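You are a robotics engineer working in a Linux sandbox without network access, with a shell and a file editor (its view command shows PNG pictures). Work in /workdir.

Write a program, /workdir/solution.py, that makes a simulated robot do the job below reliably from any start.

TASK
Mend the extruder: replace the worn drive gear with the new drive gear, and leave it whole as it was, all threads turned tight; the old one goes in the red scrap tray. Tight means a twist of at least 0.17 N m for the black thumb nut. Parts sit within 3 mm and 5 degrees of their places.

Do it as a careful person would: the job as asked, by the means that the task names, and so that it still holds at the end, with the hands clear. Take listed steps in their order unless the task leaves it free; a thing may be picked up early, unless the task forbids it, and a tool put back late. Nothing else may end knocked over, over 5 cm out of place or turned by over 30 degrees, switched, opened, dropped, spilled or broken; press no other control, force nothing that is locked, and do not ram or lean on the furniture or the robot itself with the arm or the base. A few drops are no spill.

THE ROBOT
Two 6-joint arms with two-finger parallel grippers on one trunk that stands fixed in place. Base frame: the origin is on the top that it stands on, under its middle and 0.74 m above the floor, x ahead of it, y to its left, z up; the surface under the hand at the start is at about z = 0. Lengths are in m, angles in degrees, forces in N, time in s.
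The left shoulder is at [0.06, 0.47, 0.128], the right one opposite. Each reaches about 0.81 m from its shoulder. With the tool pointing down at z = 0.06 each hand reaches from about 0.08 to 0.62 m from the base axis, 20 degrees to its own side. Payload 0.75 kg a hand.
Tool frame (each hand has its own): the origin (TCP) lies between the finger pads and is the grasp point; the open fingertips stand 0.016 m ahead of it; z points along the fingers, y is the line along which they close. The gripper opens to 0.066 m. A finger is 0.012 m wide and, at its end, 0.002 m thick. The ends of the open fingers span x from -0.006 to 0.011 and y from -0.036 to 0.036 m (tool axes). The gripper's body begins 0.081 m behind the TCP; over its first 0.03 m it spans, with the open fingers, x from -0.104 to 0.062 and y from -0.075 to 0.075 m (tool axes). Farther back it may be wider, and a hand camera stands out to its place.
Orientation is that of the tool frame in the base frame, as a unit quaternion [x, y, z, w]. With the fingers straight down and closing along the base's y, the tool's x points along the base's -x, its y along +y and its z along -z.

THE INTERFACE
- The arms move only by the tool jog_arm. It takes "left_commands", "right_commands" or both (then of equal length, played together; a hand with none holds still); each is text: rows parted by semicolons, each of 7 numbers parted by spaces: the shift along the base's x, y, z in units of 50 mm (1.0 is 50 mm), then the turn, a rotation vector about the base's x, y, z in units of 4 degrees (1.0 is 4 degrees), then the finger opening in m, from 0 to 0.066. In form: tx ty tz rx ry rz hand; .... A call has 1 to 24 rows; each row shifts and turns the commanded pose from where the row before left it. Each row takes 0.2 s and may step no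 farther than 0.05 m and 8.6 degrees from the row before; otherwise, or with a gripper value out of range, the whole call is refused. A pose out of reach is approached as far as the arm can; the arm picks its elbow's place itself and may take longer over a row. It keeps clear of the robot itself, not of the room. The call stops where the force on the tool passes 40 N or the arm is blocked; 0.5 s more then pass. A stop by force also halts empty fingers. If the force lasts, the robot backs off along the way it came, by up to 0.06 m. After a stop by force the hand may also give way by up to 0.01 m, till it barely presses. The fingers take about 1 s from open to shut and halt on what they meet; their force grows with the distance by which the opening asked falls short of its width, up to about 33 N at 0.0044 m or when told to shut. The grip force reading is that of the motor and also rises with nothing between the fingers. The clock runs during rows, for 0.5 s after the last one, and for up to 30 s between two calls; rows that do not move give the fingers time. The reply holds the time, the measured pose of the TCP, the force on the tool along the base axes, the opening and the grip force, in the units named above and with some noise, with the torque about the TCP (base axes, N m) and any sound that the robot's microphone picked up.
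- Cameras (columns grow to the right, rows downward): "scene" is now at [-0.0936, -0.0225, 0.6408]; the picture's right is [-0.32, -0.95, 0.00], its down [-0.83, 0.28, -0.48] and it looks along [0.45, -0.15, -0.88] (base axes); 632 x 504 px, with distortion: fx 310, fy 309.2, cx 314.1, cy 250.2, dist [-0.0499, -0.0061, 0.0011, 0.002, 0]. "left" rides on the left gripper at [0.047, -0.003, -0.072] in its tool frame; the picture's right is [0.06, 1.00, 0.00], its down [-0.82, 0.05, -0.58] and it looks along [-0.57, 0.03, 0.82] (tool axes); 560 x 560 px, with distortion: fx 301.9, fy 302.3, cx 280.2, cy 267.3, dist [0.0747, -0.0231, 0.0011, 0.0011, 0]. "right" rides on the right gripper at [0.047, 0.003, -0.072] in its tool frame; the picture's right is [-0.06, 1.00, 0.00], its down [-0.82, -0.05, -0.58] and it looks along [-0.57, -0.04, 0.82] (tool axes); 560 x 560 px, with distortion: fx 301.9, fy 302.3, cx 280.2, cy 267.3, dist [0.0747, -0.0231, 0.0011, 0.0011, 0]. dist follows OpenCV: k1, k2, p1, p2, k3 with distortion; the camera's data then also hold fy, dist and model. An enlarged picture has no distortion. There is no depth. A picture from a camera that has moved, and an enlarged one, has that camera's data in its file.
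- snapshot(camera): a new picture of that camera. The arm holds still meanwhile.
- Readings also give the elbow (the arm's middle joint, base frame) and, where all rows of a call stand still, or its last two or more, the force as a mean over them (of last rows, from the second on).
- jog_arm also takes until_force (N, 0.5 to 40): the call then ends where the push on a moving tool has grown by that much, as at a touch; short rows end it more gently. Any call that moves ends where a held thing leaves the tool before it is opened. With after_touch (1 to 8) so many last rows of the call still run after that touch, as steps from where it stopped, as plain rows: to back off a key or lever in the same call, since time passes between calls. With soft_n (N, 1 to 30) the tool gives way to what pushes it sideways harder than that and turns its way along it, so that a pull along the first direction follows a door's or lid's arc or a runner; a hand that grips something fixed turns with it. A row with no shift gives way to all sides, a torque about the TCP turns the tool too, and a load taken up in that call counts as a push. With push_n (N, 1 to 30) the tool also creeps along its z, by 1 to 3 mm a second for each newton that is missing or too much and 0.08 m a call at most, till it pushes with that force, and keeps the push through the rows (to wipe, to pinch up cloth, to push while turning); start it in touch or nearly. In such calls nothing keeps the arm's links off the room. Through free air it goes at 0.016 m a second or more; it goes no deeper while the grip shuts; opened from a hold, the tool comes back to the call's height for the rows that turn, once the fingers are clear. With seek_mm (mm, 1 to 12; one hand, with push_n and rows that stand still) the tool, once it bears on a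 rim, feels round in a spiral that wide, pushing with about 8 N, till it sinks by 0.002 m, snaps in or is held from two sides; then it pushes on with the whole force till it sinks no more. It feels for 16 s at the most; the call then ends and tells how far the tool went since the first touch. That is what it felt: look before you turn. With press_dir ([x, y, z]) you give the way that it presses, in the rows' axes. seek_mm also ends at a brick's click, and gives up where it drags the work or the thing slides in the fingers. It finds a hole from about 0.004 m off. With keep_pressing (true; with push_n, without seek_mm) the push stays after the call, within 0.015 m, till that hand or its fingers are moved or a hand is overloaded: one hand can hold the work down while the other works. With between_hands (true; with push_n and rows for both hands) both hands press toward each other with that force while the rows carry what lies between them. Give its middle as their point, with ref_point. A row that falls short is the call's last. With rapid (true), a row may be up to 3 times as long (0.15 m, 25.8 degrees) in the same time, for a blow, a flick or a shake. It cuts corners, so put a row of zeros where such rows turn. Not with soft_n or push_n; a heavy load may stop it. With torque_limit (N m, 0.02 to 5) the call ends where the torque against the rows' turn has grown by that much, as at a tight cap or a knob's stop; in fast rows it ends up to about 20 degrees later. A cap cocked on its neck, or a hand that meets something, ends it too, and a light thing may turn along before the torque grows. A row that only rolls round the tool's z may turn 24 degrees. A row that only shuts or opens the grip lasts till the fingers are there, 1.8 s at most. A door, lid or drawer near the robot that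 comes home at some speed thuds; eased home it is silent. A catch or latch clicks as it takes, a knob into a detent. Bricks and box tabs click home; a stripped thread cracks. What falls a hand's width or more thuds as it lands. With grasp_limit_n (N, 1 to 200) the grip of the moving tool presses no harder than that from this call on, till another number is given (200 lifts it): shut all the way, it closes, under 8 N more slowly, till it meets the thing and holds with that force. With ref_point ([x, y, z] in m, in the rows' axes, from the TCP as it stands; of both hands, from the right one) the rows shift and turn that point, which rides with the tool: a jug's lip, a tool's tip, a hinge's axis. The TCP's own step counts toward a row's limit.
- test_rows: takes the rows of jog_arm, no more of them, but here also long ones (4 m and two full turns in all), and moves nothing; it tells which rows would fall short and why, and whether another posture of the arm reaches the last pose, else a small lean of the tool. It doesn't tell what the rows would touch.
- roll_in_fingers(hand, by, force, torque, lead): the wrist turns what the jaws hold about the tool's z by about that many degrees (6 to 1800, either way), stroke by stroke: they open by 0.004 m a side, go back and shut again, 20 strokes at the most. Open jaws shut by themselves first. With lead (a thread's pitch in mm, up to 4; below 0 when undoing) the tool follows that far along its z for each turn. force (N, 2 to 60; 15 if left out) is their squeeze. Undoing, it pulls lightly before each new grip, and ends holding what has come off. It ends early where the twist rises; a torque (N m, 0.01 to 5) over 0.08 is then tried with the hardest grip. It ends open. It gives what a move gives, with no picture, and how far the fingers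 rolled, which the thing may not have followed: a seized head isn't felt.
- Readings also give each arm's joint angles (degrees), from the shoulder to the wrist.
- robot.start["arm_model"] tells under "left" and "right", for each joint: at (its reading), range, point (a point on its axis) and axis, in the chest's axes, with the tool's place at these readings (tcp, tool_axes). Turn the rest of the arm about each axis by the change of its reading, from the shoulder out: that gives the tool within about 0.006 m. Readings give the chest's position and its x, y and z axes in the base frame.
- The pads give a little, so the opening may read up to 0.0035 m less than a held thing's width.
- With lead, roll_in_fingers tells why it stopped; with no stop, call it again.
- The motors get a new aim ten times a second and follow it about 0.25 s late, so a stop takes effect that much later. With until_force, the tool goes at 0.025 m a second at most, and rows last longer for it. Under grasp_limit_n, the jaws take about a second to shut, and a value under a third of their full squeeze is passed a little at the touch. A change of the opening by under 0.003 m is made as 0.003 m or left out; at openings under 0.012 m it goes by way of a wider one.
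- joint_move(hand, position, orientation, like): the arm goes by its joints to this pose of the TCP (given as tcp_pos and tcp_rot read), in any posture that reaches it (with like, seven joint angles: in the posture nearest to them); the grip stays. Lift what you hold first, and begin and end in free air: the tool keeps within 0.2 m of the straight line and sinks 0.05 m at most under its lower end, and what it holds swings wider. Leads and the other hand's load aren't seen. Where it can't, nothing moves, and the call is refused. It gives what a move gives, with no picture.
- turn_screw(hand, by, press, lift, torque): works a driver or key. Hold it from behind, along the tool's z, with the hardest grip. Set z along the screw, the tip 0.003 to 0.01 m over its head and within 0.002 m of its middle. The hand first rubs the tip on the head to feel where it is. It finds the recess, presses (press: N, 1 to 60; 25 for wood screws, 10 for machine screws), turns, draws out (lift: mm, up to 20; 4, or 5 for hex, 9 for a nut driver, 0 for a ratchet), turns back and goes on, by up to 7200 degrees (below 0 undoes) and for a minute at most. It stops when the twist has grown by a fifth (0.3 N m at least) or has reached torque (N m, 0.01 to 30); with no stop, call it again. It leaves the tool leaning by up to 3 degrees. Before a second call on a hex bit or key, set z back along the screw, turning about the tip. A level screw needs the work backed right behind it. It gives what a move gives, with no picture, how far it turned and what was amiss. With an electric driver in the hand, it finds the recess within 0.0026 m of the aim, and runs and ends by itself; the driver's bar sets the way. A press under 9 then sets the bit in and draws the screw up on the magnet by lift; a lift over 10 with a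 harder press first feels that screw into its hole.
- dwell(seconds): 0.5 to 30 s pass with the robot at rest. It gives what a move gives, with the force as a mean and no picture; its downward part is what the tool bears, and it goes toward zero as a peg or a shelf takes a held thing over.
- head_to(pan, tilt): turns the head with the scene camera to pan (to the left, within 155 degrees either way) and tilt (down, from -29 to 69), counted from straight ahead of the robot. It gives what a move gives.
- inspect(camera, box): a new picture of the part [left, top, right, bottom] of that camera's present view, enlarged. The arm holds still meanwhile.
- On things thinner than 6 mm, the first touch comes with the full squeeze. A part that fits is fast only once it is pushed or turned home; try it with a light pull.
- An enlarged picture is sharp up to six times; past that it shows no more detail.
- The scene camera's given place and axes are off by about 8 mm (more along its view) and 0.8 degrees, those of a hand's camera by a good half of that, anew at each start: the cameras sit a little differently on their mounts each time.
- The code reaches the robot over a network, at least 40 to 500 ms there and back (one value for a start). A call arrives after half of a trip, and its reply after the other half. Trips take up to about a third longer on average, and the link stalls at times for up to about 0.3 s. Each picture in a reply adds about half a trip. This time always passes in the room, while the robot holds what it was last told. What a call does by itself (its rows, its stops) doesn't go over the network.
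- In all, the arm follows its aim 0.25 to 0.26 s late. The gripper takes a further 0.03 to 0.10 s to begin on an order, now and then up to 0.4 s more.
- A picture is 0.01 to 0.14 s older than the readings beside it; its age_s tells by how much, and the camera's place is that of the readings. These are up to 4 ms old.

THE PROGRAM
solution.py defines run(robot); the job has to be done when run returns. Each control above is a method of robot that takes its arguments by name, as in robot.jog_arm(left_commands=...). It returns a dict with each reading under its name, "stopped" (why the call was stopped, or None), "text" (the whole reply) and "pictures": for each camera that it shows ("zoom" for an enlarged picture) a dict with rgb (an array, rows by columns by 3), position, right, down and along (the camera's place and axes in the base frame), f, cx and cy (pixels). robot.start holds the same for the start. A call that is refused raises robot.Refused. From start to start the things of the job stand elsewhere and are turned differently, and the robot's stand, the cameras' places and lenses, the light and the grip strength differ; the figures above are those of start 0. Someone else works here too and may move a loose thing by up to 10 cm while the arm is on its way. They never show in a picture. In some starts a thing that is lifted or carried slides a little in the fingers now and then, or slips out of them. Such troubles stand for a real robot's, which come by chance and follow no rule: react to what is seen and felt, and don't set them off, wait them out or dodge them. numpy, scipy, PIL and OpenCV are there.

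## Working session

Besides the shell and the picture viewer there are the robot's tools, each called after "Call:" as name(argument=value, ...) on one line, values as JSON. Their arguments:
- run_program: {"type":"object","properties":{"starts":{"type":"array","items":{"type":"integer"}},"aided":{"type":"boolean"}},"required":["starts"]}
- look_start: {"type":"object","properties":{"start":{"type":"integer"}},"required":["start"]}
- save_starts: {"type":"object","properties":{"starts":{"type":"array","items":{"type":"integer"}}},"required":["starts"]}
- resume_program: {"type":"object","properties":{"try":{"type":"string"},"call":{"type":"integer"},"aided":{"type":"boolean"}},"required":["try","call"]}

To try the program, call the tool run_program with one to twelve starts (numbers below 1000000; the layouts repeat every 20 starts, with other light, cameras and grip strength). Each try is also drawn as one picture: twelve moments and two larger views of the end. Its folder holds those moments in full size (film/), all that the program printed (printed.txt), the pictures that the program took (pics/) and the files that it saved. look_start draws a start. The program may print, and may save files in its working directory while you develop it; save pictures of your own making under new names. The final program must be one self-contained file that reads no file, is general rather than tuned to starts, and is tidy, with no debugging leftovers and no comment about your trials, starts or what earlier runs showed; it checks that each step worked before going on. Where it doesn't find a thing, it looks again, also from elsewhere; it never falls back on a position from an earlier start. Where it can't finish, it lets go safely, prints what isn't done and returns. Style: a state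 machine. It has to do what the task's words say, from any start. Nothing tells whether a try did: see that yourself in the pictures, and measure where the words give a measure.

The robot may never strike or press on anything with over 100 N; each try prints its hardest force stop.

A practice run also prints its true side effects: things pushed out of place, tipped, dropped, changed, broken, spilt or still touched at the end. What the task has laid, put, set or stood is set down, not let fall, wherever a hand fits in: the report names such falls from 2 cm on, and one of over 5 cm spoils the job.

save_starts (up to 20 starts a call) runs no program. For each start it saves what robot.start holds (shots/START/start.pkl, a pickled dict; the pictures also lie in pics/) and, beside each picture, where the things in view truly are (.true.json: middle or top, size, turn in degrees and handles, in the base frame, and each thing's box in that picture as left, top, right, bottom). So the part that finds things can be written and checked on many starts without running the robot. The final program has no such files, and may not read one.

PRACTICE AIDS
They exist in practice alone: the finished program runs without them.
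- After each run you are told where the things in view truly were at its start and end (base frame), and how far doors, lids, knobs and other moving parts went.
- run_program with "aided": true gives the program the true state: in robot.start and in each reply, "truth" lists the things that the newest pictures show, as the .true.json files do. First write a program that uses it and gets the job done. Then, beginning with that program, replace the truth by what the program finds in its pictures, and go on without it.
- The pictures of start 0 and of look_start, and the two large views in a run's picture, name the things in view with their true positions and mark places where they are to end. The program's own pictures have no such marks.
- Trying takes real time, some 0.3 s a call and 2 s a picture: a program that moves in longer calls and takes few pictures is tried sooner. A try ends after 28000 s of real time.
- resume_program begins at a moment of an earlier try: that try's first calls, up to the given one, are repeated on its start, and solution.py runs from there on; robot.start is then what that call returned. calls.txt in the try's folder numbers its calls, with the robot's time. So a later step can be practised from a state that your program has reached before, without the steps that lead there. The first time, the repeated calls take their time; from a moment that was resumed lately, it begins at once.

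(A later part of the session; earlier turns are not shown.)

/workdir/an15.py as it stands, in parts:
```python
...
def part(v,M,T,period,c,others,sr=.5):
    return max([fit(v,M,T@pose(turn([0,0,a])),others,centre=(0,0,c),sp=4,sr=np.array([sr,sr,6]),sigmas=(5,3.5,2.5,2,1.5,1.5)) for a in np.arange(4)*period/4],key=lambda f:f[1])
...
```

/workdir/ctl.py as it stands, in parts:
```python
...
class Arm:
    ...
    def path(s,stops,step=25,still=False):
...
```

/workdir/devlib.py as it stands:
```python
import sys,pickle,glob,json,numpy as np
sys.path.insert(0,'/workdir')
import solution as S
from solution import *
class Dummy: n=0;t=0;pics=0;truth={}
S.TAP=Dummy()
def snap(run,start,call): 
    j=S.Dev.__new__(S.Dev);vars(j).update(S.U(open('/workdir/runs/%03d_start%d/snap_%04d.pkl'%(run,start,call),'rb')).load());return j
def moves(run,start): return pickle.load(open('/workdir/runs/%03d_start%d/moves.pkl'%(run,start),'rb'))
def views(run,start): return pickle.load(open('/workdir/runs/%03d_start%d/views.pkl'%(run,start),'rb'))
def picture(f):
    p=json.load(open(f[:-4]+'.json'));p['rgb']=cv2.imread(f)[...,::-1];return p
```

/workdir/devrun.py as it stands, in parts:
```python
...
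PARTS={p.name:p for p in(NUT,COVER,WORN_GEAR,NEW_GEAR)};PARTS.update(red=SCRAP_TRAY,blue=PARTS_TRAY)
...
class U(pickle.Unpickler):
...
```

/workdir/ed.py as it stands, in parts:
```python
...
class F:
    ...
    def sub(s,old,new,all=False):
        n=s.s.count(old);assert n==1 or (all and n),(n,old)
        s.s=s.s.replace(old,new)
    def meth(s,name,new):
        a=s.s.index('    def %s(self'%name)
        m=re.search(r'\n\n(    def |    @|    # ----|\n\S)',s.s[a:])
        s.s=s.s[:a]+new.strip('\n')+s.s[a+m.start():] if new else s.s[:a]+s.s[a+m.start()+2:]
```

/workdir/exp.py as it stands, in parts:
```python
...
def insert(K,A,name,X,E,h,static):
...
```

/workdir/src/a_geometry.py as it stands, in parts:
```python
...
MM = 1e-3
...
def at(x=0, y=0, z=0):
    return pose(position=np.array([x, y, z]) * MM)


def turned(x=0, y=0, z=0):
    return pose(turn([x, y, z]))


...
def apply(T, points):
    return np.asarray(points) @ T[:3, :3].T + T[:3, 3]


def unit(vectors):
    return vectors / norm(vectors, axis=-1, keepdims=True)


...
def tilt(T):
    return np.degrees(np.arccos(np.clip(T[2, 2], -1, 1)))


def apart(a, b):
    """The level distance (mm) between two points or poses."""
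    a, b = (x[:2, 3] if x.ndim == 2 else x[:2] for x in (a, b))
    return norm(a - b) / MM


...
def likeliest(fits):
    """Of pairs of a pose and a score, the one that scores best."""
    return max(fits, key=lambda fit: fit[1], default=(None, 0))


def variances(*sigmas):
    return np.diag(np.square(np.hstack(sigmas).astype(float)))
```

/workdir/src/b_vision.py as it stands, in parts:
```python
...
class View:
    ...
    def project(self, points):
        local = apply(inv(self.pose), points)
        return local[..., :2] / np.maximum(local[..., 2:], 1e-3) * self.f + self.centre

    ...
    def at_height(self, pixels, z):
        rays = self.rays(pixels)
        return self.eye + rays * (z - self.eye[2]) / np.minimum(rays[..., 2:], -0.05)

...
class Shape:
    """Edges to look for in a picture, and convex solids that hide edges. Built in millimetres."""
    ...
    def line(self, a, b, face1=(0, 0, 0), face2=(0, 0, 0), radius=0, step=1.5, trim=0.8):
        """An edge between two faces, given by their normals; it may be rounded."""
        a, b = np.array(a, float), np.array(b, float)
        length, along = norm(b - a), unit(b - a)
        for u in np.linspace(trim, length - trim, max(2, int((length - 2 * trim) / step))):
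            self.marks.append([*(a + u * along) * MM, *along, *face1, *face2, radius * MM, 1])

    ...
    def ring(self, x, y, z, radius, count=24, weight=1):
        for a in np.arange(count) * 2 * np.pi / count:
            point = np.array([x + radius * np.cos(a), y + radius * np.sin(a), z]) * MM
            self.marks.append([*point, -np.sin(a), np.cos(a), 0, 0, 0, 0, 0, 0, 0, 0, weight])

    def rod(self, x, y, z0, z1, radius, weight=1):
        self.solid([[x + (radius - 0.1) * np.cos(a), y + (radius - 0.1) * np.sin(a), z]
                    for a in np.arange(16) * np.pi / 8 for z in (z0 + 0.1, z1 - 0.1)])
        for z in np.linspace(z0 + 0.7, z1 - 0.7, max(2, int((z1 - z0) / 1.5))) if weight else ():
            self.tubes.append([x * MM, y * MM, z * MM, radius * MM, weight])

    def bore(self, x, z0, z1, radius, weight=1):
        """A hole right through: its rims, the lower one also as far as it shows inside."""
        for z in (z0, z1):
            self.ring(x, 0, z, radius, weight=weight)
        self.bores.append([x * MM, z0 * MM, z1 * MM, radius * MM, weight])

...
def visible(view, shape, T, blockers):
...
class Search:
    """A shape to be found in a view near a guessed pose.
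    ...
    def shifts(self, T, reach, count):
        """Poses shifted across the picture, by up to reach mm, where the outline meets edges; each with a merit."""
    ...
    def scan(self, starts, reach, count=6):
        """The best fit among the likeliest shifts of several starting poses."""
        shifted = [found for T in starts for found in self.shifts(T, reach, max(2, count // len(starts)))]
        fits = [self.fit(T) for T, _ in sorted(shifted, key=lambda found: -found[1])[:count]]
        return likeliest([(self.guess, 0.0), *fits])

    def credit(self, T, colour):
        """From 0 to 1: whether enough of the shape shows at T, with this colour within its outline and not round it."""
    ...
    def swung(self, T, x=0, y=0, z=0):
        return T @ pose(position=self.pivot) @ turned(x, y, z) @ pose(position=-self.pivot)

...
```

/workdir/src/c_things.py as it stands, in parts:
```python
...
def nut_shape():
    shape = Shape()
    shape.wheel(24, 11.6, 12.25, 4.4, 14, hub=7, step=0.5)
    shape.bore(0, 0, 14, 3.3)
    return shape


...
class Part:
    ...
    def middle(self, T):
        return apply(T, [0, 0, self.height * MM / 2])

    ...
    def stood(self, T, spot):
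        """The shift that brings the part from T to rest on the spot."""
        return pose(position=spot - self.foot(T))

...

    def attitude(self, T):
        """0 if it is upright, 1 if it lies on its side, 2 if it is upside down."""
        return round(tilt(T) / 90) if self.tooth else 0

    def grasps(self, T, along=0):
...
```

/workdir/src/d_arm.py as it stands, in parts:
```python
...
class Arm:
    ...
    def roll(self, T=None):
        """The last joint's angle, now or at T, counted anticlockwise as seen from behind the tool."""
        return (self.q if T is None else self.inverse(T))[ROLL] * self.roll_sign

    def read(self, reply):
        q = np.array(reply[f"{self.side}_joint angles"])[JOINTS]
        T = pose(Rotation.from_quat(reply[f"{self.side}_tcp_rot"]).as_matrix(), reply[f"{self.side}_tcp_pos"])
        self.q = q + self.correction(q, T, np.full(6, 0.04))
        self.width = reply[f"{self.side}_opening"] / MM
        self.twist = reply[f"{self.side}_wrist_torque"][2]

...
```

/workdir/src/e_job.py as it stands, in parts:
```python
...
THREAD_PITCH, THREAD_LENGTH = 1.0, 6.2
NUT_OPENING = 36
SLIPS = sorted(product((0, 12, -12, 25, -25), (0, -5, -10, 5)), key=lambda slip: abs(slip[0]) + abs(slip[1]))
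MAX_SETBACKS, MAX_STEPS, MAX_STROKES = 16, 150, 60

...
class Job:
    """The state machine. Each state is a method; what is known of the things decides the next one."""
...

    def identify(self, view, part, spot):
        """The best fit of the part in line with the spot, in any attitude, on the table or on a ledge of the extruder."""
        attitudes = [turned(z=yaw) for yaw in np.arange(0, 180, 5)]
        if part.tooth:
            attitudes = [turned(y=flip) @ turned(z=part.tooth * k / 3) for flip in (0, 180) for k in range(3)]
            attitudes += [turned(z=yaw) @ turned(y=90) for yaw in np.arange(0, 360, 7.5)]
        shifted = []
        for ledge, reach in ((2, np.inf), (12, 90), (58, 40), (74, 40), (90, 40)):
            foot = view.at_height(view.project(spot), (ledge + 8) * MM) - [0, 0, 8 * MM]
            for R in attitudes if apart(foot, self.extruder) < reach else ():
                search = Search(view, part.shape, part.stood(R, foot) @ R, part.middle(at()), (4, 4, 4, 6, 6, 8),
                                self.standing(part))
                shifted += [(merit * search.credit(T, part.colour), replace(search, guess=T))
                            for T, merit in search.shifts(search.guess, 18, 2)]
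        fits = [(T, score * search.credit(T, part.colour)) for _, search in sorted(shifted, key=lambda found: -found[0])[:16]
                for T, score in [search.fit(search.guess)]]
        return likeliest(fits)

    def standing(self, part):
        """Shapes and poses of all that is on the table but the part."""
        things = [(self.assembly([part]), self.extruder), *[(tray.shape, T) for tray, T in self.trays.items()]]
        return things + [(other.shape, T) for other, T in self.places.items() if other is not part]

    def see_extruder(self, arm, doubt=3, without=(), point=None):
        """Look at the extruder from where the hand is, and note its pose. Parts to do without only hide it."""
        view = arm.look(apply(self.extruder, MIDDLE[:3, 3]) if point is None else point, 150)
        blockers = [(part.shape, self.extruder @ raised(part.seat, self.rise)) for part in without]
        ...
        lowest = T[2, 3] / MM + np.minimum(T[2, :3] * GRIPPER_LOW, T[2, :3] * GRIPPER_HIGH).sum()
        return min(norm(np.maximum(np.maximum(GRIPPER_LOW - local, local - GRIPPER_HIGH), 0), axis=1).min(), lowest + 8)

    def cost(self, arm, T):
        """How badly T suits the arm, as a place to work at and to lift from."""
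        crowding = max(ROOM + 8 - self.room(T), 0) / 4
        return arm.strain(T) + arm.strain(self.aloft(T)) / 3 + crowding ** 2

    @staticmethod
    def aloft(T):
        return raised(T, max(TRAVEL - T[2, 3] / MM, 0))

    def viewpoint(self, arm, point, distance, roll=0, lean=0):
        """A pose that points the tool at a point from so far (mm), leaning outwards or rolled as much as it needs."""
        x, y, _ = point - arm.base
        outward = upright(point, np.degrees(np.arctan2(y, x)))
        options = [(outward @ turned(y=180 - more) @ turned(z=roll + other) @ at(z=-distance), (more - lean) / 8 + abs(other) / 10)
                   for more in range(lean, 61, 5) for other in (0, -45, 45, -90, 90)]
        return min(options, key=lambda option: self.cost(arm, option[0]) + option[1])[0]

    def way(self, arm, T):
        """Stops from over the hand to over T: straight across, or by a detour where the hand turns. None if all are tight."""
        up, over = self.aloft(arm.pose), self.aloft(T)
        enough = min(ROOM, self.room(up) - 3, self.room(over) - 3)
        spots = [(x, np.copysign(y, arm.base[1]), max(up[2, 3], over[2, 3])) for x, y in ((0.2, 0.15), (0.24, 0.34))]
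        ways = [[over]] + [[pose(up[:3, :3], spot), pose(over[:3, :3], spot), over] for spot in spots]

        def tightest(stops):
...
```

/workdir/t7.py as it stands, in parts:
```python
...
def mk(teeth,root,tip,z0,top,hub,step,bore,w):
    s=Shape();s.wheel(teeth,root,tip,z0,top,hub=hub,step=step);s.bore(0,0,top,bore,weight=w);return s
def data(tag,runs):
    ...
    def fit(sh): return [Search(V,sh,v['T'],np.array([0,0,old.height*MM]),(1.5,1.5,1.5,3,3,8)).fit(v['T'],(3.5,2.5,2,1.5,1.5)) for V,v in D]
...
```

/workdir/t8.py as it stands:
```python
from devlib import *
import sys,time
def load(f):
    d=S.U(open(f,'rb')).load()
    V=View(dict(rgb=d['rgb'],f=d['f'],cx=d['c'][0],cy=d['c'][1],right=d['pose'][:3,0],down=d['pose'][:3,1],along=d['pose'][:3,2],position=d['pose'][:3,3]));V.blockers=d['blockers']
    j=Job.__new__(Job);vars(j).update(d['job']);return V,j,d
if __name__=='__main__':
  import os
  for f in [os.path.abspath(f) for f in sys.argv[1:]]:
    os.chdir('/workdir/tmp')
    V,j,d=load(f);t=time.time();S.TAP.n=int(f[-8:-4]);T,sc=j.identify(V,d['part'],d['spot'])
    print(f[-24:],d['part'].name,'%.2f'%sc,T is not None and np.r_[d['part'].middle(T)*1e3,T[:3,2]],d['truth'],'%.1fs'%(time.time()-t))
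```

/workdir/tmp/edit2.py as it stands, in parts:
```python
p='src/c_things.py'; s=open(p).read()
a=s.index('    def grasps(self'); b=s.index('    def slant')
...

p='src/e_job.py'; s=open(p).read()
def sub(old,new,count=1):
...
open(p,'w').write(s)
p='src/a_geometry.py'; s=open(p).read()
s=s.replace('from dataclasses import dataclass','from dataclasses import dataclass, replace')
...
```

View /workdir/tmp/m.png

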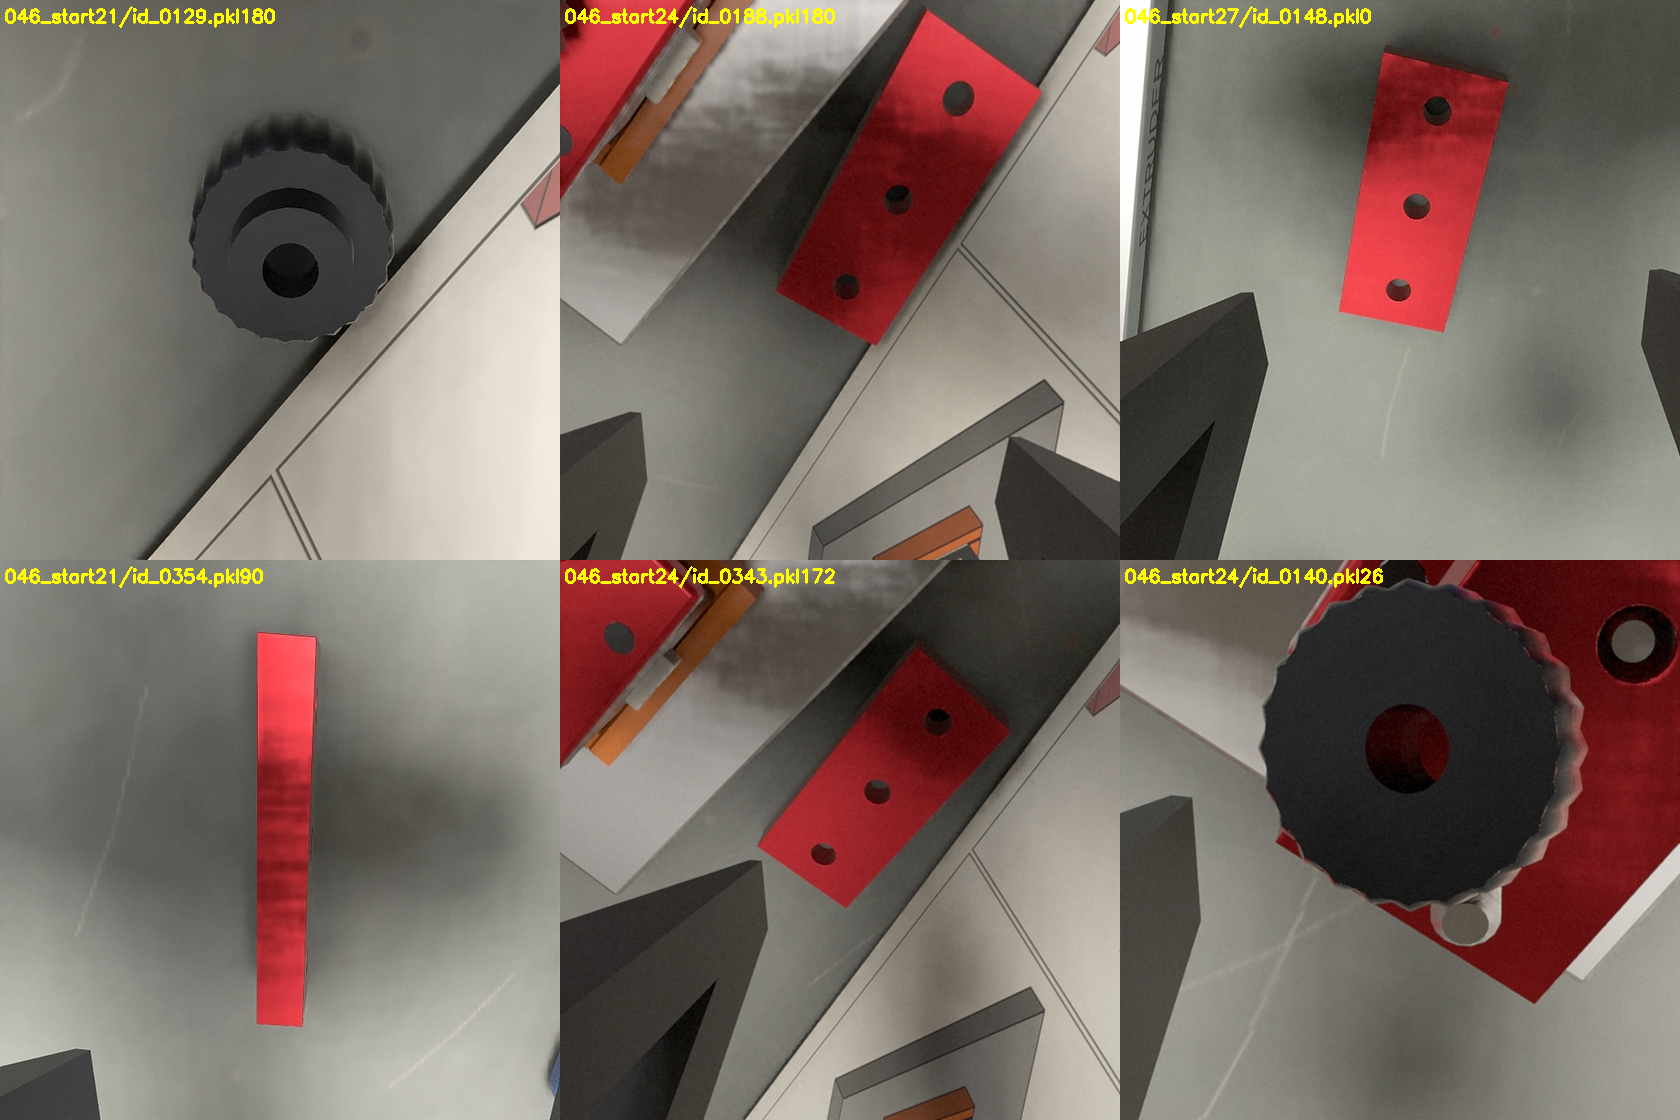

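```bash
cd /workdir && cat > t13.py <<'E'
from t8 import *
from t7 import mk
V,j,d=load('runs/046_start21/id_0129.pkl');part=d['part'];ims=[]
for a in ((24,11.6,12.25,4.4,14,7,.5,3.3,1),(24,11.6,12.25,4,14,7,.5,3.3,1),(24,11.6,12.25,5,14,7,.5,3.3,1),(24,11.6,12.25,4.4,14,7.3,.5,3.2,1),(24,11.6,12.25,4,14,7.5,.5,3.2,1),(24,11.6,12.25,5,14,7.3,.5,3.2,1)):
    sh=mk(*a);best=(None,0)
    for k in range(3):
        R=turned(y=180)@turned(z=5*k);g=part.stood(R,np.array([.3665,.0255,.001]))@R
        s=Search(V,sh,g,part.middle(at()),(4,4,4,6,6,8));best=likeliest([best,s.scan([g],10,4)])
    T,sc=best;print(a,sc,part.middle(T)*1e3,tilt(T),s.credit(T,dark))
    im=(255*(V.rgb[...,::-1]/255)**.5).astype(np.uint8);im=cv2.resize(im,None,fx=2,fy=2)
    for p in V.project(apply(T,visible(V,sh,T,())[0])): cv2.circle(im,(int(p[0]*16+4),int(p[1]*16+4)),8,(0,255,0),-1,cv2.LINE_AA,3)
    c=(V.project(part.middle(T))*2).astype(int);ims.append(im[c[1]-270:c[1]+270,c[0]-270:c[0]+270])
print(V.rgb.shape)
cv2.imwrite('tmp/m.png',np.vstack([np.hstack(ims[k:k+3]) for k in range(0,len(ims),3)]))
E
python3 t13.py
```

```text
(24, 11.6, 12.25, 4.4, 14, 7, 0.5, 3.3, 1) 0.3678347435732375 [366.61  25.69   9.61] 179.5066000285179 0.96018577
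(24, 11.6, 12.25, 4, 14, 7, 0.5, 3.3, 1) 0.3789627167674284 [366.85  25.42   8.69] 179.2432364435079 0.95646703
(24, 11.6, 12.25, 5, 14, 7, 0.5, 3.3, 1) 0.35216817369190373 [366.96  25.28   9.15] 178.2207762046449 0.9577525
(24, 11.6, 12.25, 4.4, 14, 7.3, 0.5, 3.2, 1) 0.4474633552859852 [366.69  25.63   9.63] 178.421540931467 0.95958215
(24, 11.6, 12.25, 4, 14, 7.5, 0.5, 3.2, 1) 0.43304462864052096 [366.57  25.85   9.76] 176.42877637060147 0.9575043
(24, 11.6, 12.25, 5, 14, 7.3, 0.5, 3.2, 1) 0.41545899863871316 [367.59  24.47   7.42] 178.906248354906 0.95878786
(560, 560, 3)
```

View /workdir/tmp/m.png

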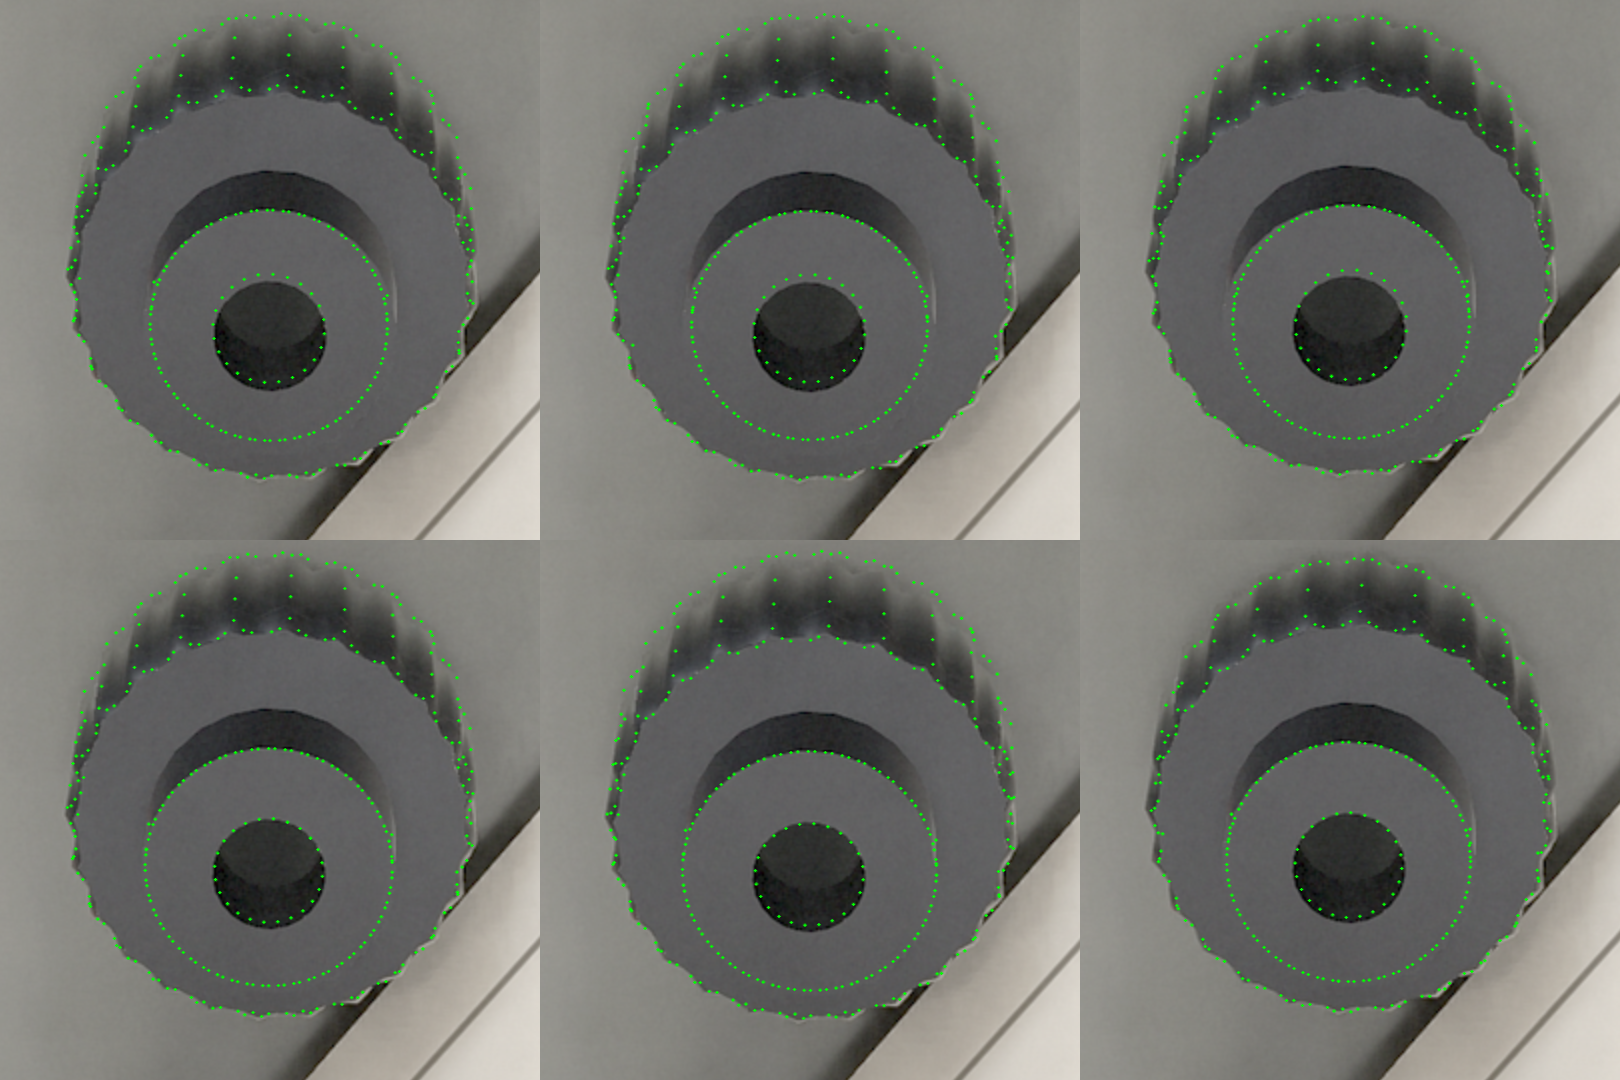

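```bash
cd /workdir && for f in runs/0[34]*_start*/log.txt; do case $f in *046_*) continue;; esac; grep -H -A6 'STOP.*left the tool' $f | grep -E 'STOP|LOST' | cut -c6-200 | sed 's/the commanded pose.*//'; done; grep -l 'left the tool' runs/046*/log.txt; grep -h 'LOST' runs/040*/log.txt runs/045*/log.txt runs/039*/log.txt| cut -c1-150
```

```text
036_start0/log.txt:  82   177 STOP stopped in row 7 (right hand): the held thing left the tool; 
037_start2/log.txt:  24    55 STOP stopped in row 1 (right hand): the held thing left the tool; 
037_start2/log.txt:  40    84 STOP stopped in row 3 (right hand): the held thing left the tool; 
040_start12/log.txt: 232   427 STOP stopped in row 9 (left hand): the held thing left the tool; 
040_start12/log.txt- 233   429 LOST new gear [233.62 223.94 121.89   2.04   1.  ] ([0.323, 0.173, 0.011], -172.0, 90)
040_start6/log.txt: 189   373 STOP stopped in row 6 (left hand): the held thing left the tool; 
040_start6/log.txt- 190   374 LOST new gear [308.95 241.64  28.38   0.08   1.14] ([0.302, 0.235, 0.016], -64.0, 0)
040_start8/log.txt: 242   406 STOP stopped in row 5 (right hand): the held thing left the tool; 
040_start8/log.txt- 243   407 LOST cover [  81.86 -176.18   73.08  -90.04    0.54] ([0.086, -0.188, 0.005], -94.0, 0)
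045_start18/log.txt: 235   452 STOP stopped in row 3 (left hand): the held thing left the tool; 
045_start18/log.txt- 236   453 LOST new gear [234.59 -11.72  88.82 136.38   0.15] ([0.16, 0.037, 0.01], -120.0, 90)
runs/046_start30/log.txt
 233   429 LOST new gear [233.62 223.94 121.89   2.04   1.  ] ([0.323, 0.173, 0.011], -172.0, 90)
 190   374 LOST new gear [308.95 241.64  28.38   0.08   1.14] ([0.302, 0.235, 0.016], -64.0, 0)
 233   430 LOST new gear [308.72 242.01   3.24   6.55   0.76] ([0.302, 0.235, 0.016], -64.0, 0)
 243   407 LOST cover [  81.86 -176.18   73.08  -90.04    0.54] ([0.086, -0.188, 0.005], -94.0, 0)
 297   498 LOST thumb nut [ 180.48 -179.96    0.33 -115.41    0.18] ([0.19, -0.09, 0.007], 101.0, 0)
 281   487 LOST thumb nut [202.92 -97.67   2.13 -93.51   1.36] ([0.151, -0.119, 0.007], 128.0, 0)
 257   493 LOST thumb nut [ 219.76 -158.6    -0.18 -105.11    0.78] ([0.208, -0.244, 0.007], 119.0, 0)
 236   453 LOST new gear [234.59 -11.72  88.82 136.38   0.15] ([0.16, 0.037, 0.01], -120.0, 90)
```

```bash
cd /workdir && cat > t14.py <<'E'
from t8 import *
import collections
rows=[]
for f in sorted(glob.glob('runs/04[2-9]*/id_*.pkl')+glob.glob('runs/0[5-9]*/id_*.pkl')):
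    try: d=S.U(open(f,'rb')).load()
    except Exception as e: continue
    if not d['truth'] or not d['truth'][0]: continue
    c=np.array(d['truth'][0]);l=apply(inv(d['pose']),c);px=l[:2]/l[2]*d['f']+d['c'];l2=apply(inv(d['pose']),d['spot']);ps=l2[:2]/l2[2]*d['f']+d['c']
    off=norm(px-ps)/d['f']*l[2]*1e3
    rows.append((f,d['part'].name,off,d['truth']))
pos=[r for r in rows if r[2]<25];neg=[r for r in rows if r[2]>60]
print(len(pos),len(neg),collections.Counter((r[0][5:16],r[1],r[3][2],r[3][0][2]) for r in pos),collections.Counter(r[1] for r in neg))
pickle.dump((pos,neg),open('tmp/ids.pkl','wb'))
E
python3 t14.py; du -sh runs; df -h /workdir | tail -1
```

```text
260 983 Counter({('046_start27', 'cover', 90, 0.015): 164, ('046_start21', 'cover', 90, 0.015): 76, ('046_start24', 'thumb nut', 90, 0.026): 4, ('046_start24', 'thumb nut', 26, 0.098): 2, ('046_start30', 'thumb nut', 90, 0.101): 2, ('042_start12', 'new gear', 90, 0.011): 1, ('045_start13', 'thumb nut', 0, 0.007): 1, ('045_start16', 'thumb nut', 0, 0.007): 1, ('045_start18', 'new gear', 90, 0.01): 1, ('046_start21', 'thumb nut', 180, 0.007): 1, ('046_start21', 'new gear', 90, 0.015): 1, ('046_start24', 'cover', 180, 0.005): 1, ('046_start24', 'new gear', 90, 0.015): 1, ('046_start24', 'cover', 172, 0.056): 1, ('046_start27', 'cover', 0, 0.005): 1, ('046_start27', 'new gear', 90, 0.014): 1, ('046_start30', 'cover', 0, 0.084): 1}) Counter({'cover': 949, 'thumb nut': 34})
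12G	runs
/dev/vda        252G   13G   69G  16% /
```

```bash
cd /workdir && awk '$1>=110 && $1<=130' runs/046_start30/log.txt | grep -E 'identify|LOST|suspects' | cut -c1-170; cat > t15.py <<'E'
from t8 import *
from t7 import data
def mk(teeth,root,tip,z0,z1,hub,step,bore,w,dn,ring):
    s=Shape();a, up = np.arange(2 * teeth) * np.pi / teeth, np.array([0, 0, 1])
    corners = np.c_[np.cos(a), np.sin(a), 0 * a] * np.tile([tip, root], teeth)[:, None]
    flanks = unit(np.cross(np.roll(corners, -1, axis=0) - corners, up))
    for k, corner in enumerate(corners):
        s.line(corners[k - 1] + z1 * up, corner + z1 * up, flanks[k - 1], up, step=step, trim=0.6)
        s.line(corners[k - 1] + z0 * up, corner + z0 * up, flanks[k - 1], -up, step=step, trim=0.6)
        if k % 2 == 0: s.line(corner + z0 * up, corner + z1 * up, flanks[k - 1] - 1.3 * up, flanks[k] - 1.3 * up, step=2)
    for out in unit(corners):
        foot, along = hub * out, 0.3 * np.cross(up, out)
        if dn is None: s.line(foot - along, foot + along, out - 0.6 * up, -up, trim=0)
        else: s.line(foot - along, foot + along, out - dn * up, out-dn*up, trim=0)
    if ring: s.ring(0,0,z0,hub,4*teeth)
    s.rod(0, 0, z0, z1, root, weight=0);s.rod(0, 0, 0, z0, hub);s.bore(0,0,z1,bore,weight=w);return s
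pos,neg=pickle.load(open('tmp/ids.pkl','rb'))
runs=[(45,0),(45,13),(45,14),(45,17)]
for tag,news in (('thumb nut',[(24,11.6,12.25,4.4,14,7,.5,3.3,1,None,0),(24,11.6,12.25,4.4,14,7.4,.5,3.3,1,.1,1),(24,11.6,12.25,4.4,14,7.4,.5,3.3,1,.3,1),(24,11.6,12.25,4.7,14,7.4,.5,3.3,1,.1,1),(24,11.6,12.25,4.1,14,7.4,.5,3.3,1,.1,1)]),('new gear',[(17,9.05,10.8,9,20,6.45,.7,2.75,2,None,0),(17,9.05,10.8,9,20,6.45,.7,2.75,2,.1,1),(17,9.05,10.8,9,20,6.45,.7,2.75,2,.3,1),(17,9.05,10.8,9,20,6.45,.7,2.75,2,.6,1)])):
    D=list(data(tag,runs));part=S.PARTS[tag];L=[]
    for f,n,off,t in pos:
        if n==tag and t[2] in(90,180) and t[0][2]<.05:
            V,j,d=load(f);T,sc=Job.identify.__closure__[0].cell_contents(j,V,part,d['spot']) if 0 else j.identify(V,part,d['spot']);L.append((V,T,j.standing(part)))
    for a in news:
        sh=mk(*a)
        up=[Search(V,sh,v['T'],np.array([0,0,part.height*MM]),(1.5,1.5,1.5,3,3,8)).fit(v['T'],(3.5,2.5,2,1.5,1.5))[1] for V,v in D]
        r=[]
        for V,T,b in L:
            s=Search(V,sh,T,part.middle(at()),(4,4,4,6,6,8),b);base=[T]+([s.swung(T,y=180)] if part.attitude(T)==0 else [])
            r.append(max(replace(s,guess=B).scan([s.swung(B,z=part.tooth*k/4)],5,2)[1] for B in base[-1:] for k in range(4)))
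        print(tag,a[3:],len(D),'%.3f'%np.mean(up),np.array(r))
E
cd tmp && python3 -c "
import os,sys;os.chdir('/workdir');sys.path.insert(0,'.');import devlib;devlib.S.keep=lambda *a,**k:0
exec(open('t15.py').read())"; rm -f /workdir/id_*.pkl
```

```text
 114   204 LOST thumb nut [ 253.5   -32.56  106.58 -146.     14.14] ([0.257, -0.024, 0.101], 119.0, 82)
 123   225  suspects [[320.0, -29.0], [254.0, -38.0], [449.0, -458.0], [440.0, 454.0]] ([0.259, -0.024, 0.101], 127.0, 90)
 125   229  suspects [[221.0, 37.0], [323.0, -41.0], [236.0, 10.0], [281.0, -80.0]] ([0.259, -0.024, 0.101], 127.0, 90)
 126   229  identify thumb nut 0.39 [261.19 -20.09  97.58  -0.8   -0.6    0.01] ([0.259, -0.024, 0.101], 127.0, 90)
 127   229  identify thumb nut 0.23 [314.52 -48.88  11.94   0.7   -0.71  -0.05] ([0.259, -0.024, 0.101], 127.0, 90)
 128   229  identify thumb nut 0.50 [258.63 -25.39 106.06   0.8    0.6   -0.01] ([0.259, -0.024, 0.101], 127.0, 90)
thumb nut (4.4, 14, 7, 0.5, 3.3, 1, None, 0) 33 0.739 [0.37 0.55 0.56 0.57 0.54]
thumb nut (4.4, 14, 7.4, 0.5, 3.3, 1, 0.1, 1) 33 0.739 [0.55 0.58 0.5  0.58 0.57]
thumb nut (4.4, 14, 7.4, 0.5, 3.3, 1, 0.3, 1) 33 0.739 [0.54 0.57 0.5  0.58 0.57]
thumb nut (4.7, 14, 7.4, 0.5, 3.3, 1, 0.1, 1) 33 0.739 [0.56 0.59 0.56 0.61 0.6 ]
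thumb nut (4.1, 14, 7.4, 0.5, 3.3, 1, 0.1, 1) 33 0.737 [0.52 0.57 0.48 0.57 0.58]
new gear (9, 20, 6.45, 0.7, 2.75, 2, None, 0) 22 0.876 [0.67 0.6  0.48 0.56 0.61]
new gear (9, 20, 6.45, 0.7, 2.75, 2, 0.1, 1) 22 0.876 [0.63 0.56 0.48 0.49 0.61]
new gear (9, 20, 6.45, 0.7, 2.75, 2, 0.3, 1) 22 0.876 [0.63 0.56 0.48 0.49 0.61]
new gear (9, 20, 6.45, 0.7, 2.75, 2, 0.6, 1) 22 0.876 [0.63 0.56 0.48 0.49 0.61]
```

```bash
cd /workdir && cat > t16.py <<'E'
import devlib;devlib.S.keep=lambda *a,**k:0
src=open('t15.py').read();exec(src[:src.index('runs=[')])
import os
ims=[]
for f,n,off,t in pos:
    if n!='cover' and t[2] in(90,) and len(ims)<9 and not '0459' in f:
        part=S.PARTS[n];V,j,d=load(f);os.chdir('tmp');T,sc=j.identify(V,part,d['spot']);os.chdir('..')
        sh=mk(24,11.6,12.25,5,14,7.4,.5,3.3,1,.1,1) if n=='thumb nut' else mk(17,9.05,10.8,9,20,6.45,.7,2.75,2,.1,1)
        s=Search(V,sh,T,part.middle(at()),(4,4,4,6,6,8),j.standing(part))
        T,sc=likeliest(s.scan([s.swung(T,z=part.tooth*k/4)],5,2) for k in range(4))
        im=(255*(V.rgb[...,::-1]/255)**.6).astype(np.uint8);im=cv2.resize(im,None,fx=2,fy=2)
        for p in V.project(apply(T,visible(V,sh,T,s.blockers)[0])): cv2.circle(im,(int(p[0]*16+4),int(p[1]*16+4)),8,(0,255,0),-1,cv2.LINE_AA,3)
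        c=(V.project(part.middle(T))*2).astype(int)+300;im=np.pad(im,((300,300),(300,300),(0,0)))[c[1]-250:c[1]+250,c[0]-250:c[0]+250].copy()
        cv2.putText(im,'%s %.2f'%(f[5:-4],sc),(4,22),0,.6,(0,255,255),2);ims.append(im)
while len(ims)%3: ims.append(0*ims[0])
cv2.imwrite('tmp/m.png',np.vstack([np.hstack(ims[k:k+3]) for k in range(0,len(ims),3)]))
E
python3 t16.py
```

```text
(no output)
```

View /workdir/tmp/m.png

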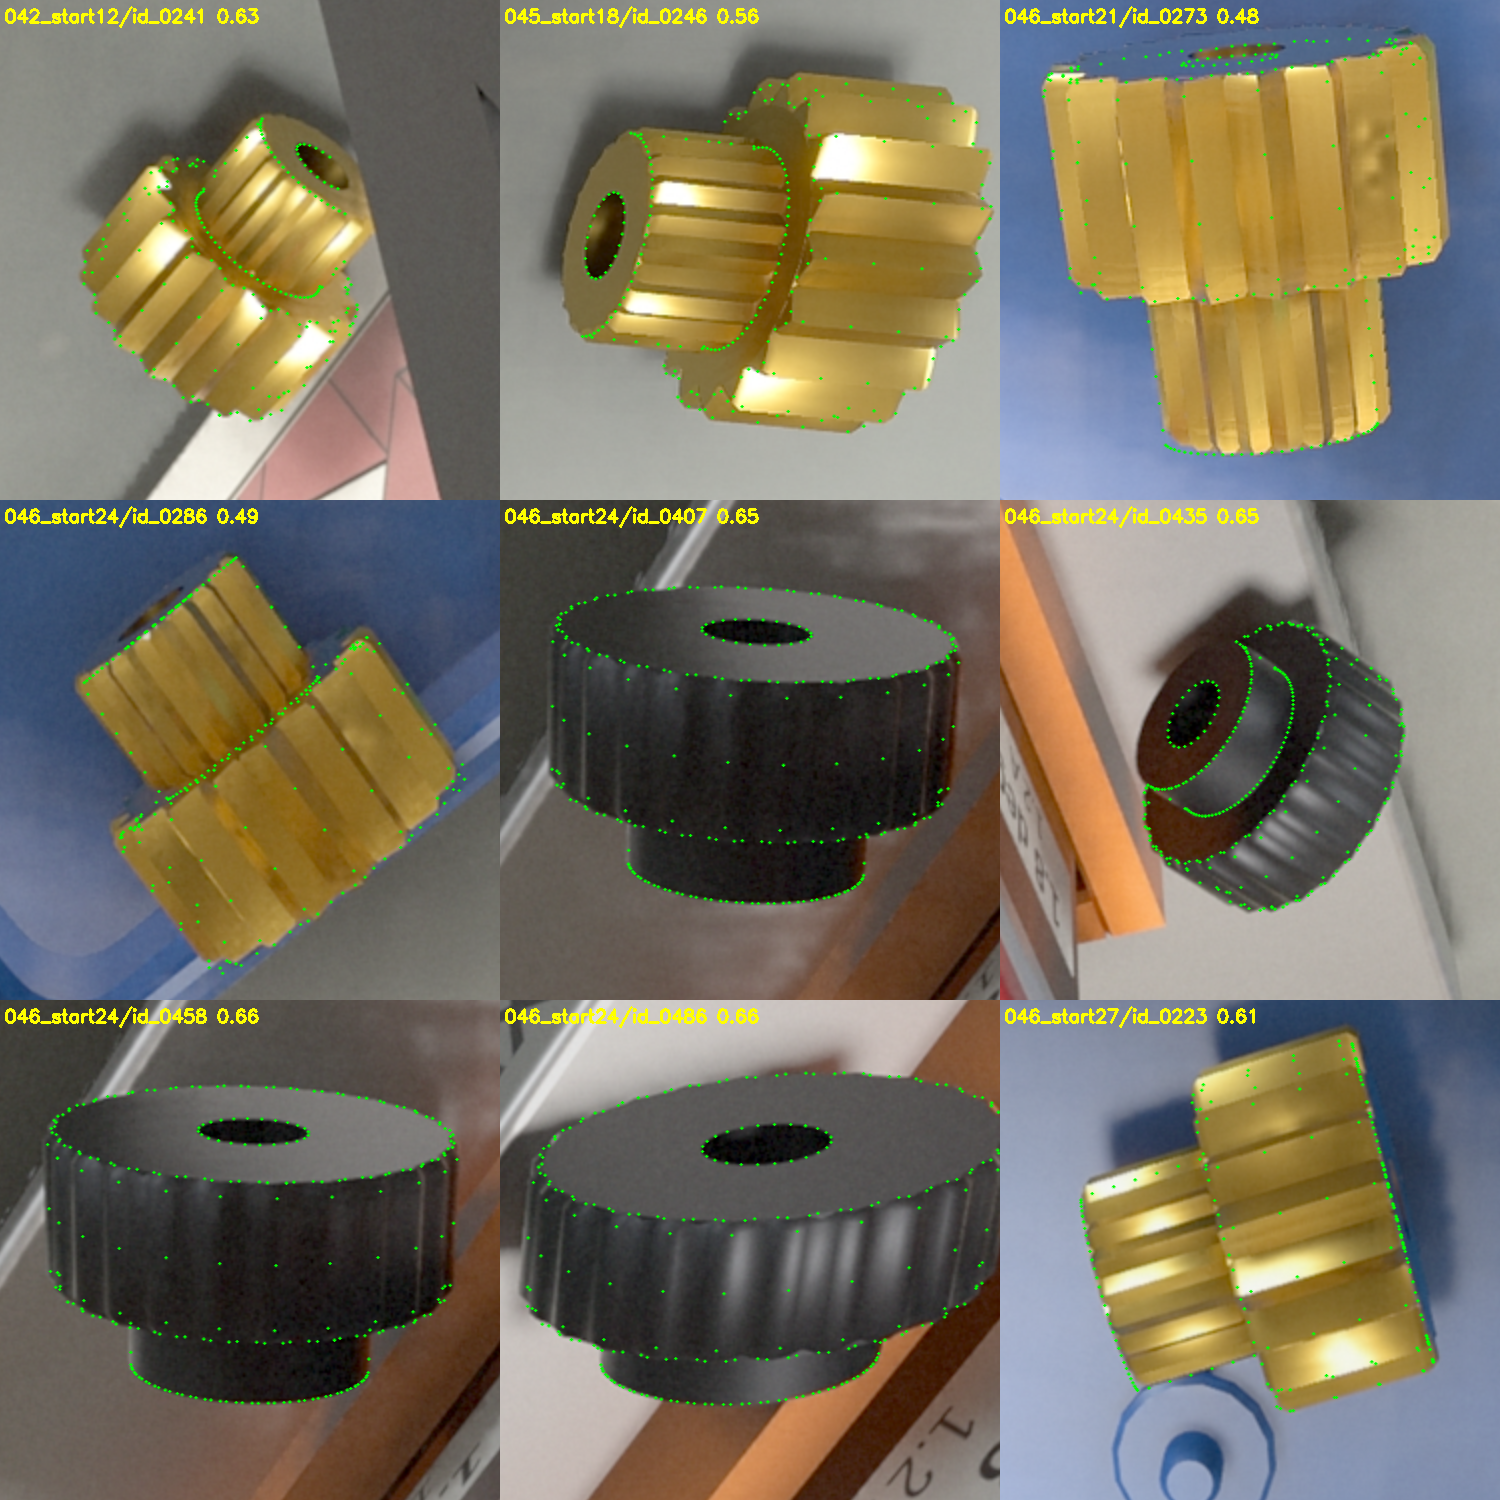

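```bash
cd /workdir && python3 - <<'E'
from ed import F
with F('src/b_vision.py') as f:
    f.sub('''            foot, along = hub * out, 0.3 * np.cross(up, out)
            self.line(foot - along, foot + along, out - 0.6 * up, -up, trim=0)
''','''            for z, face in ((0, out - 0.1 * up), (z0, out)):
                point, along = hub * out + z * up, 0.3 * np.cross(up, out)
                self.line(point - along, point + along, face, face, trim=0)
''')
with F('src/c_things.py') as f:
    f.sub("24, 11.6, 12.25, 4.4, 14, hub=7,","24, 11.6, 12.25, 5, 14, hub=7.4,")
with F('src/e_job.py') as f:
    f.meth('identify','''
    def identify(self, view, part, spot):
        """The best fit of the part in line with the spot, in any attitude, on the table or on a ledge of the extruder."""
        search = Search(view, part.shape, at(), part.middle(at()), (4, 4, 4, 6, 6, 8), self.standing(part))

        def credit(T):
            foot = part.foot(T) / MM
            astray = max(-5 - foot[2], foot[2] - (95 if apart(T, self.extruder) < 60 else 15), 0)
            return search.credit(T, part.colour) / (1 + (astray / 8) ** 2)

        def tried(starts, reach, count):
            shifted = ranked((T, merit * credit(T)) for start in starts for T, merit in search.shifts(start, reach, 2))
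            return [(T, score * credit(T)) for guess, _ in shifted[:count] for T, score in [replace(search, guess=guess).fit(guess)]]

        def jostled(T):
            nearer = unit(view.eye - part.middle(T)) * self.random.normal() * 5
            return at(*nearer) @ search.swung(T, *self.random.normal(size=3) * 9)

        feet = [view.at_height(view.project(spot), (ledge + 8) * MM) - [0, 0, 8 * MM] for ledge in LEDGES]
        feet = [foot for foot, reach in zip(feet, LEDGES.values()) if apart(foot, self.extruder) < reach]
        fits = ranked(tried([part.stood(R, foot) @ R for foot in feet for R in part.attitudes()], 18, 16))
        for _ in range(8):
            if fits and 0.25 < fits[0][1] < part.good:
                fits = ranked(fits + tried([jostled(T) for T, _ in fits[:3] for _ in range(8)], 4, 8))
        return likeliest(fits)
''')
    f.sub("NUT_OPENING = 36\n","NUT_OPENING = 36\nLEDGES = {2: np.inf, 12: 90, 58: 40, 74: 40, 90: 40}    # heights where a part may lie, so far from the extruder's middle\n")
with F('src/a_geometry.py') as f:
    f.sub('''def variances(''','''def ranked(fits):
    return sorted(fits, key=lambda fit: -fit[1])


def variances(''')
with F('src/c_things.py') as f:
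    f.sub('''    def attitude(self, T):
        """0 if it is upright, 1 if it lies on its side, 2 if it is upside down."""
        return round(tilt(T) / 90) if self.tooth else 0
''','''    @staticmethod
    def attitude(T):
        """0 if it is upright, 1 if it lies on its side, 2 if it is upside down."""
        return round(tilt(T) / 90)

    def attitudes(self):
        """The ways in which it can lie on a flat top."""
        if not self.tooth:
            return [turned(z=yaw) @ turned(x=roll) for yaw in range(0, 180, 5) for roll in (0, 90)]
        standing = [turned(y=flip) @ turned(z=self.tooth * k / 3) for flip in (0, 180) for k in range(3)]
        return standing + [turned(z=yaw) @ turned(y=90) for yaw in np.arange(0, 360, 7.5)]
''')
E
sh mk.sh 'MAXSET=6'
cat > t17.py <<'E'
from t8 import *
from multiprocessing import Pool
S.keep=lambda *a,**k:0
ident=Job.identify.__closure__[[c.cell_contents.__name__ for c in Job.identify.__closure__].index('identify')].cell_contents
def one(r):
    f,n,off,t=r;V,j,d=load(f);j.random=np.random.default_rng(0);t0=time.time();T,sc=ident(j,V,d['part'],d['spot'])
    return f[5:-4],n,round(sc,2),(d['part'].middle(T)-t[0])*1e3 if T is not None else None,T is not None and round(tilt(T)),t[2],round(time.time()-t0,1)
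if __name__=='__main__':
    pos,neg=pickle.load(open('tmp/ids.pkl','rb'))
    P=[r for r in pos if not(r[1]=='cover' and r[3][2]==90)]+[r for r in pos if r[1]=='cover' and r[3][2]==90][::30]
    N=[r for r in neg if r[1]!='cover']+[r for r in neg if r[1]=='cover'][::20]
    with Pool(2) as p:
        for r in p.map(one,P): print(*r)
        if len(sys.argv)<2:
            R=p.map(one,N);print('neg',np.mean([r[-1] for r in R]))
            for r in sorted(R,key=lambda r:-r[2])[:16]: print(*r)
E
time OMP_NUM_THREADS=1 python3 t17.py
```

```text
042_start12/id_0241 new gear 0.64 [2.64 2.68 0.16] 89 90 7.7
045_start13/id_0292 thumb nut 0.83 [-0.82 -4.87  0.62] 2 0 2.1
045_start16/id_0275 thumb nut 0.59 [-2.   -1.35  2.81] 2 0 2.0
045_start18/id_0246 new gear 0.56 [-6.59 -2.74  2.83] 89 90 7.2
046_start21/id_0129 thumb nut 0.54 [0.06 5.06 1.86] 180 180 8.6
046_start21/id_0273 new gear 0.63 [-1.28  4.76 -0.07] 90 90 7.2
046_start24/id_0131 thumb nut 0.21 [-42.93 -48.56 -77.04] 85 26 4.8
046_start24/id_0140 thumb nut 0.61 [-9.48  4.6   2.85] 26 26 6.7
046_start24/id_0188 cover 0.77 [-9.95  4.72  2.33] 0 180 4.0
046_start24/id_0286 new gear 0.58 [-10.74   5.75   1.64] 90 90 7.7
046_start24/id_0343 cover 0.76 [-13.38  -2.01 -48.96] 0 172 3.8
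046_start24/id_0407 thumb nut 0.46 [-9.1   4.65  4.05] 90 90 8.7
046_start24/id_0435 thumb nut 0.65 [-9.94  4.31 -0.26] 90 90 3.7
046_start24/id_0458 thumb nut 0.48 [-9.57  5.23  2.32] 90 90 9.1
046_start24/id_0486 thumb nut 0.65 [-8.56  7.02  1.82] 90 90 3.2
046_start27/id_0148 cover 0.86 [-2.17 -3.68  1.37] 0 0 2.2
046_start27/id_0223 new gear 0.63 [-1.53  1.37 -3.31] 93 90 6.1
046_start30/id_0126 thumb nut 0.63 [ 0.24 -1.76  2.17] 91 90 6.7
046_start30/id_0128 thumb nut 0.64 [-0.18 -1.53  4.8 ] 90 90 3.6
046_start30/id_0274 cover 0.37 [-31.15 -16.03  -3.  ] 18 0 8.0
046_start21/id_0355 cover 0.79 [ 0.69 -4.84  0.17] 92 90 1.7
046_start21/id_0872 cover 0.11 [ 141.52 -186.08   17.75] 91 90 2.8
046_start21/id_1476 cover 0.84 [-0.69  2.55  1.22] 92 90 1.8
046_start27/id_0379 cover 0.79 [-0.91  3.31  1.88] 90 90 1.9
046_start27/id_0675 cover 0.8 [ 8.11  3.72 -2.14] 80 90 1.5
046_start27/id_0941 cover 0.88 [-2.49 -2.91  1.44] 90 90 1.5
046_start27/id_1207 cover 0.44 [-7.    8.26 -3.01] 58 90 4.3
046_start27/id_1530 cover 0.32 [-2.85  3.34 -0.4 ] 90 90 4.4
neg 5.074390243902439
046_start30/id_0314 cover 0.75 [  59.67 -207.34  -51.47] 53 0 4.5
046_start21/id_1201 cover 0.71 [  73.72 -292.41    9.23] 51 90 5.0
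046_start21/id_0594 cover 0.7 [ 128.01 -297.57    5.08] 75 90 1.5
046_start21/id_1315 cover 0.69 [  71.8  -289.62   11.9 ] 50 90 4.7
046_start21/id_1254 cover 0.68 [ 150.84 -163.32   28.08] 88 90 6.6
046_start27/id_1396 cover 0.67 [  32.27 -264.5     4.05] 88 90 5.2
046_start30/id_0184 cover 0.66 [ -20.59 -183.26  -51.15] 123 0 5.8
046_start27/id_0875 cover 0.64 [ 74.85 -36.03  17.33] 57 90 6.2
046_start21/id_1130 cover 0.63 [ 103.88 -135.14   28.52] 19 90 7.1
046_start21/id_0477 cover 0.61 [ 111.85 -162.7    21.55] 90 90 9.0
046_start21/id_0747 cover 0.61 [ 130.63 -190.83   13.32] 87 90 12.4
046_start27/id_0634 cover 0.61 [108.45 -91.73  17.83] 93 90 5.6
046_start21/id_0356 cover 0.6 [ 104.95 -135.34   27.14] 19 90 6.5
046_start27/id_0974 cover 0.6 [ 54.66 -48.26  95.47] 90 90 10.5
046_start27/id_1738 cover 0.6 [114.61 -82.36   9.08] 94 90 6.1
046_start27/id_1256 cover 0.58 [ 90.29 -64.58  38.69] 2 90 8.1
real	4m36.911s
user	9m5.509s
sys	0m1.080s
```

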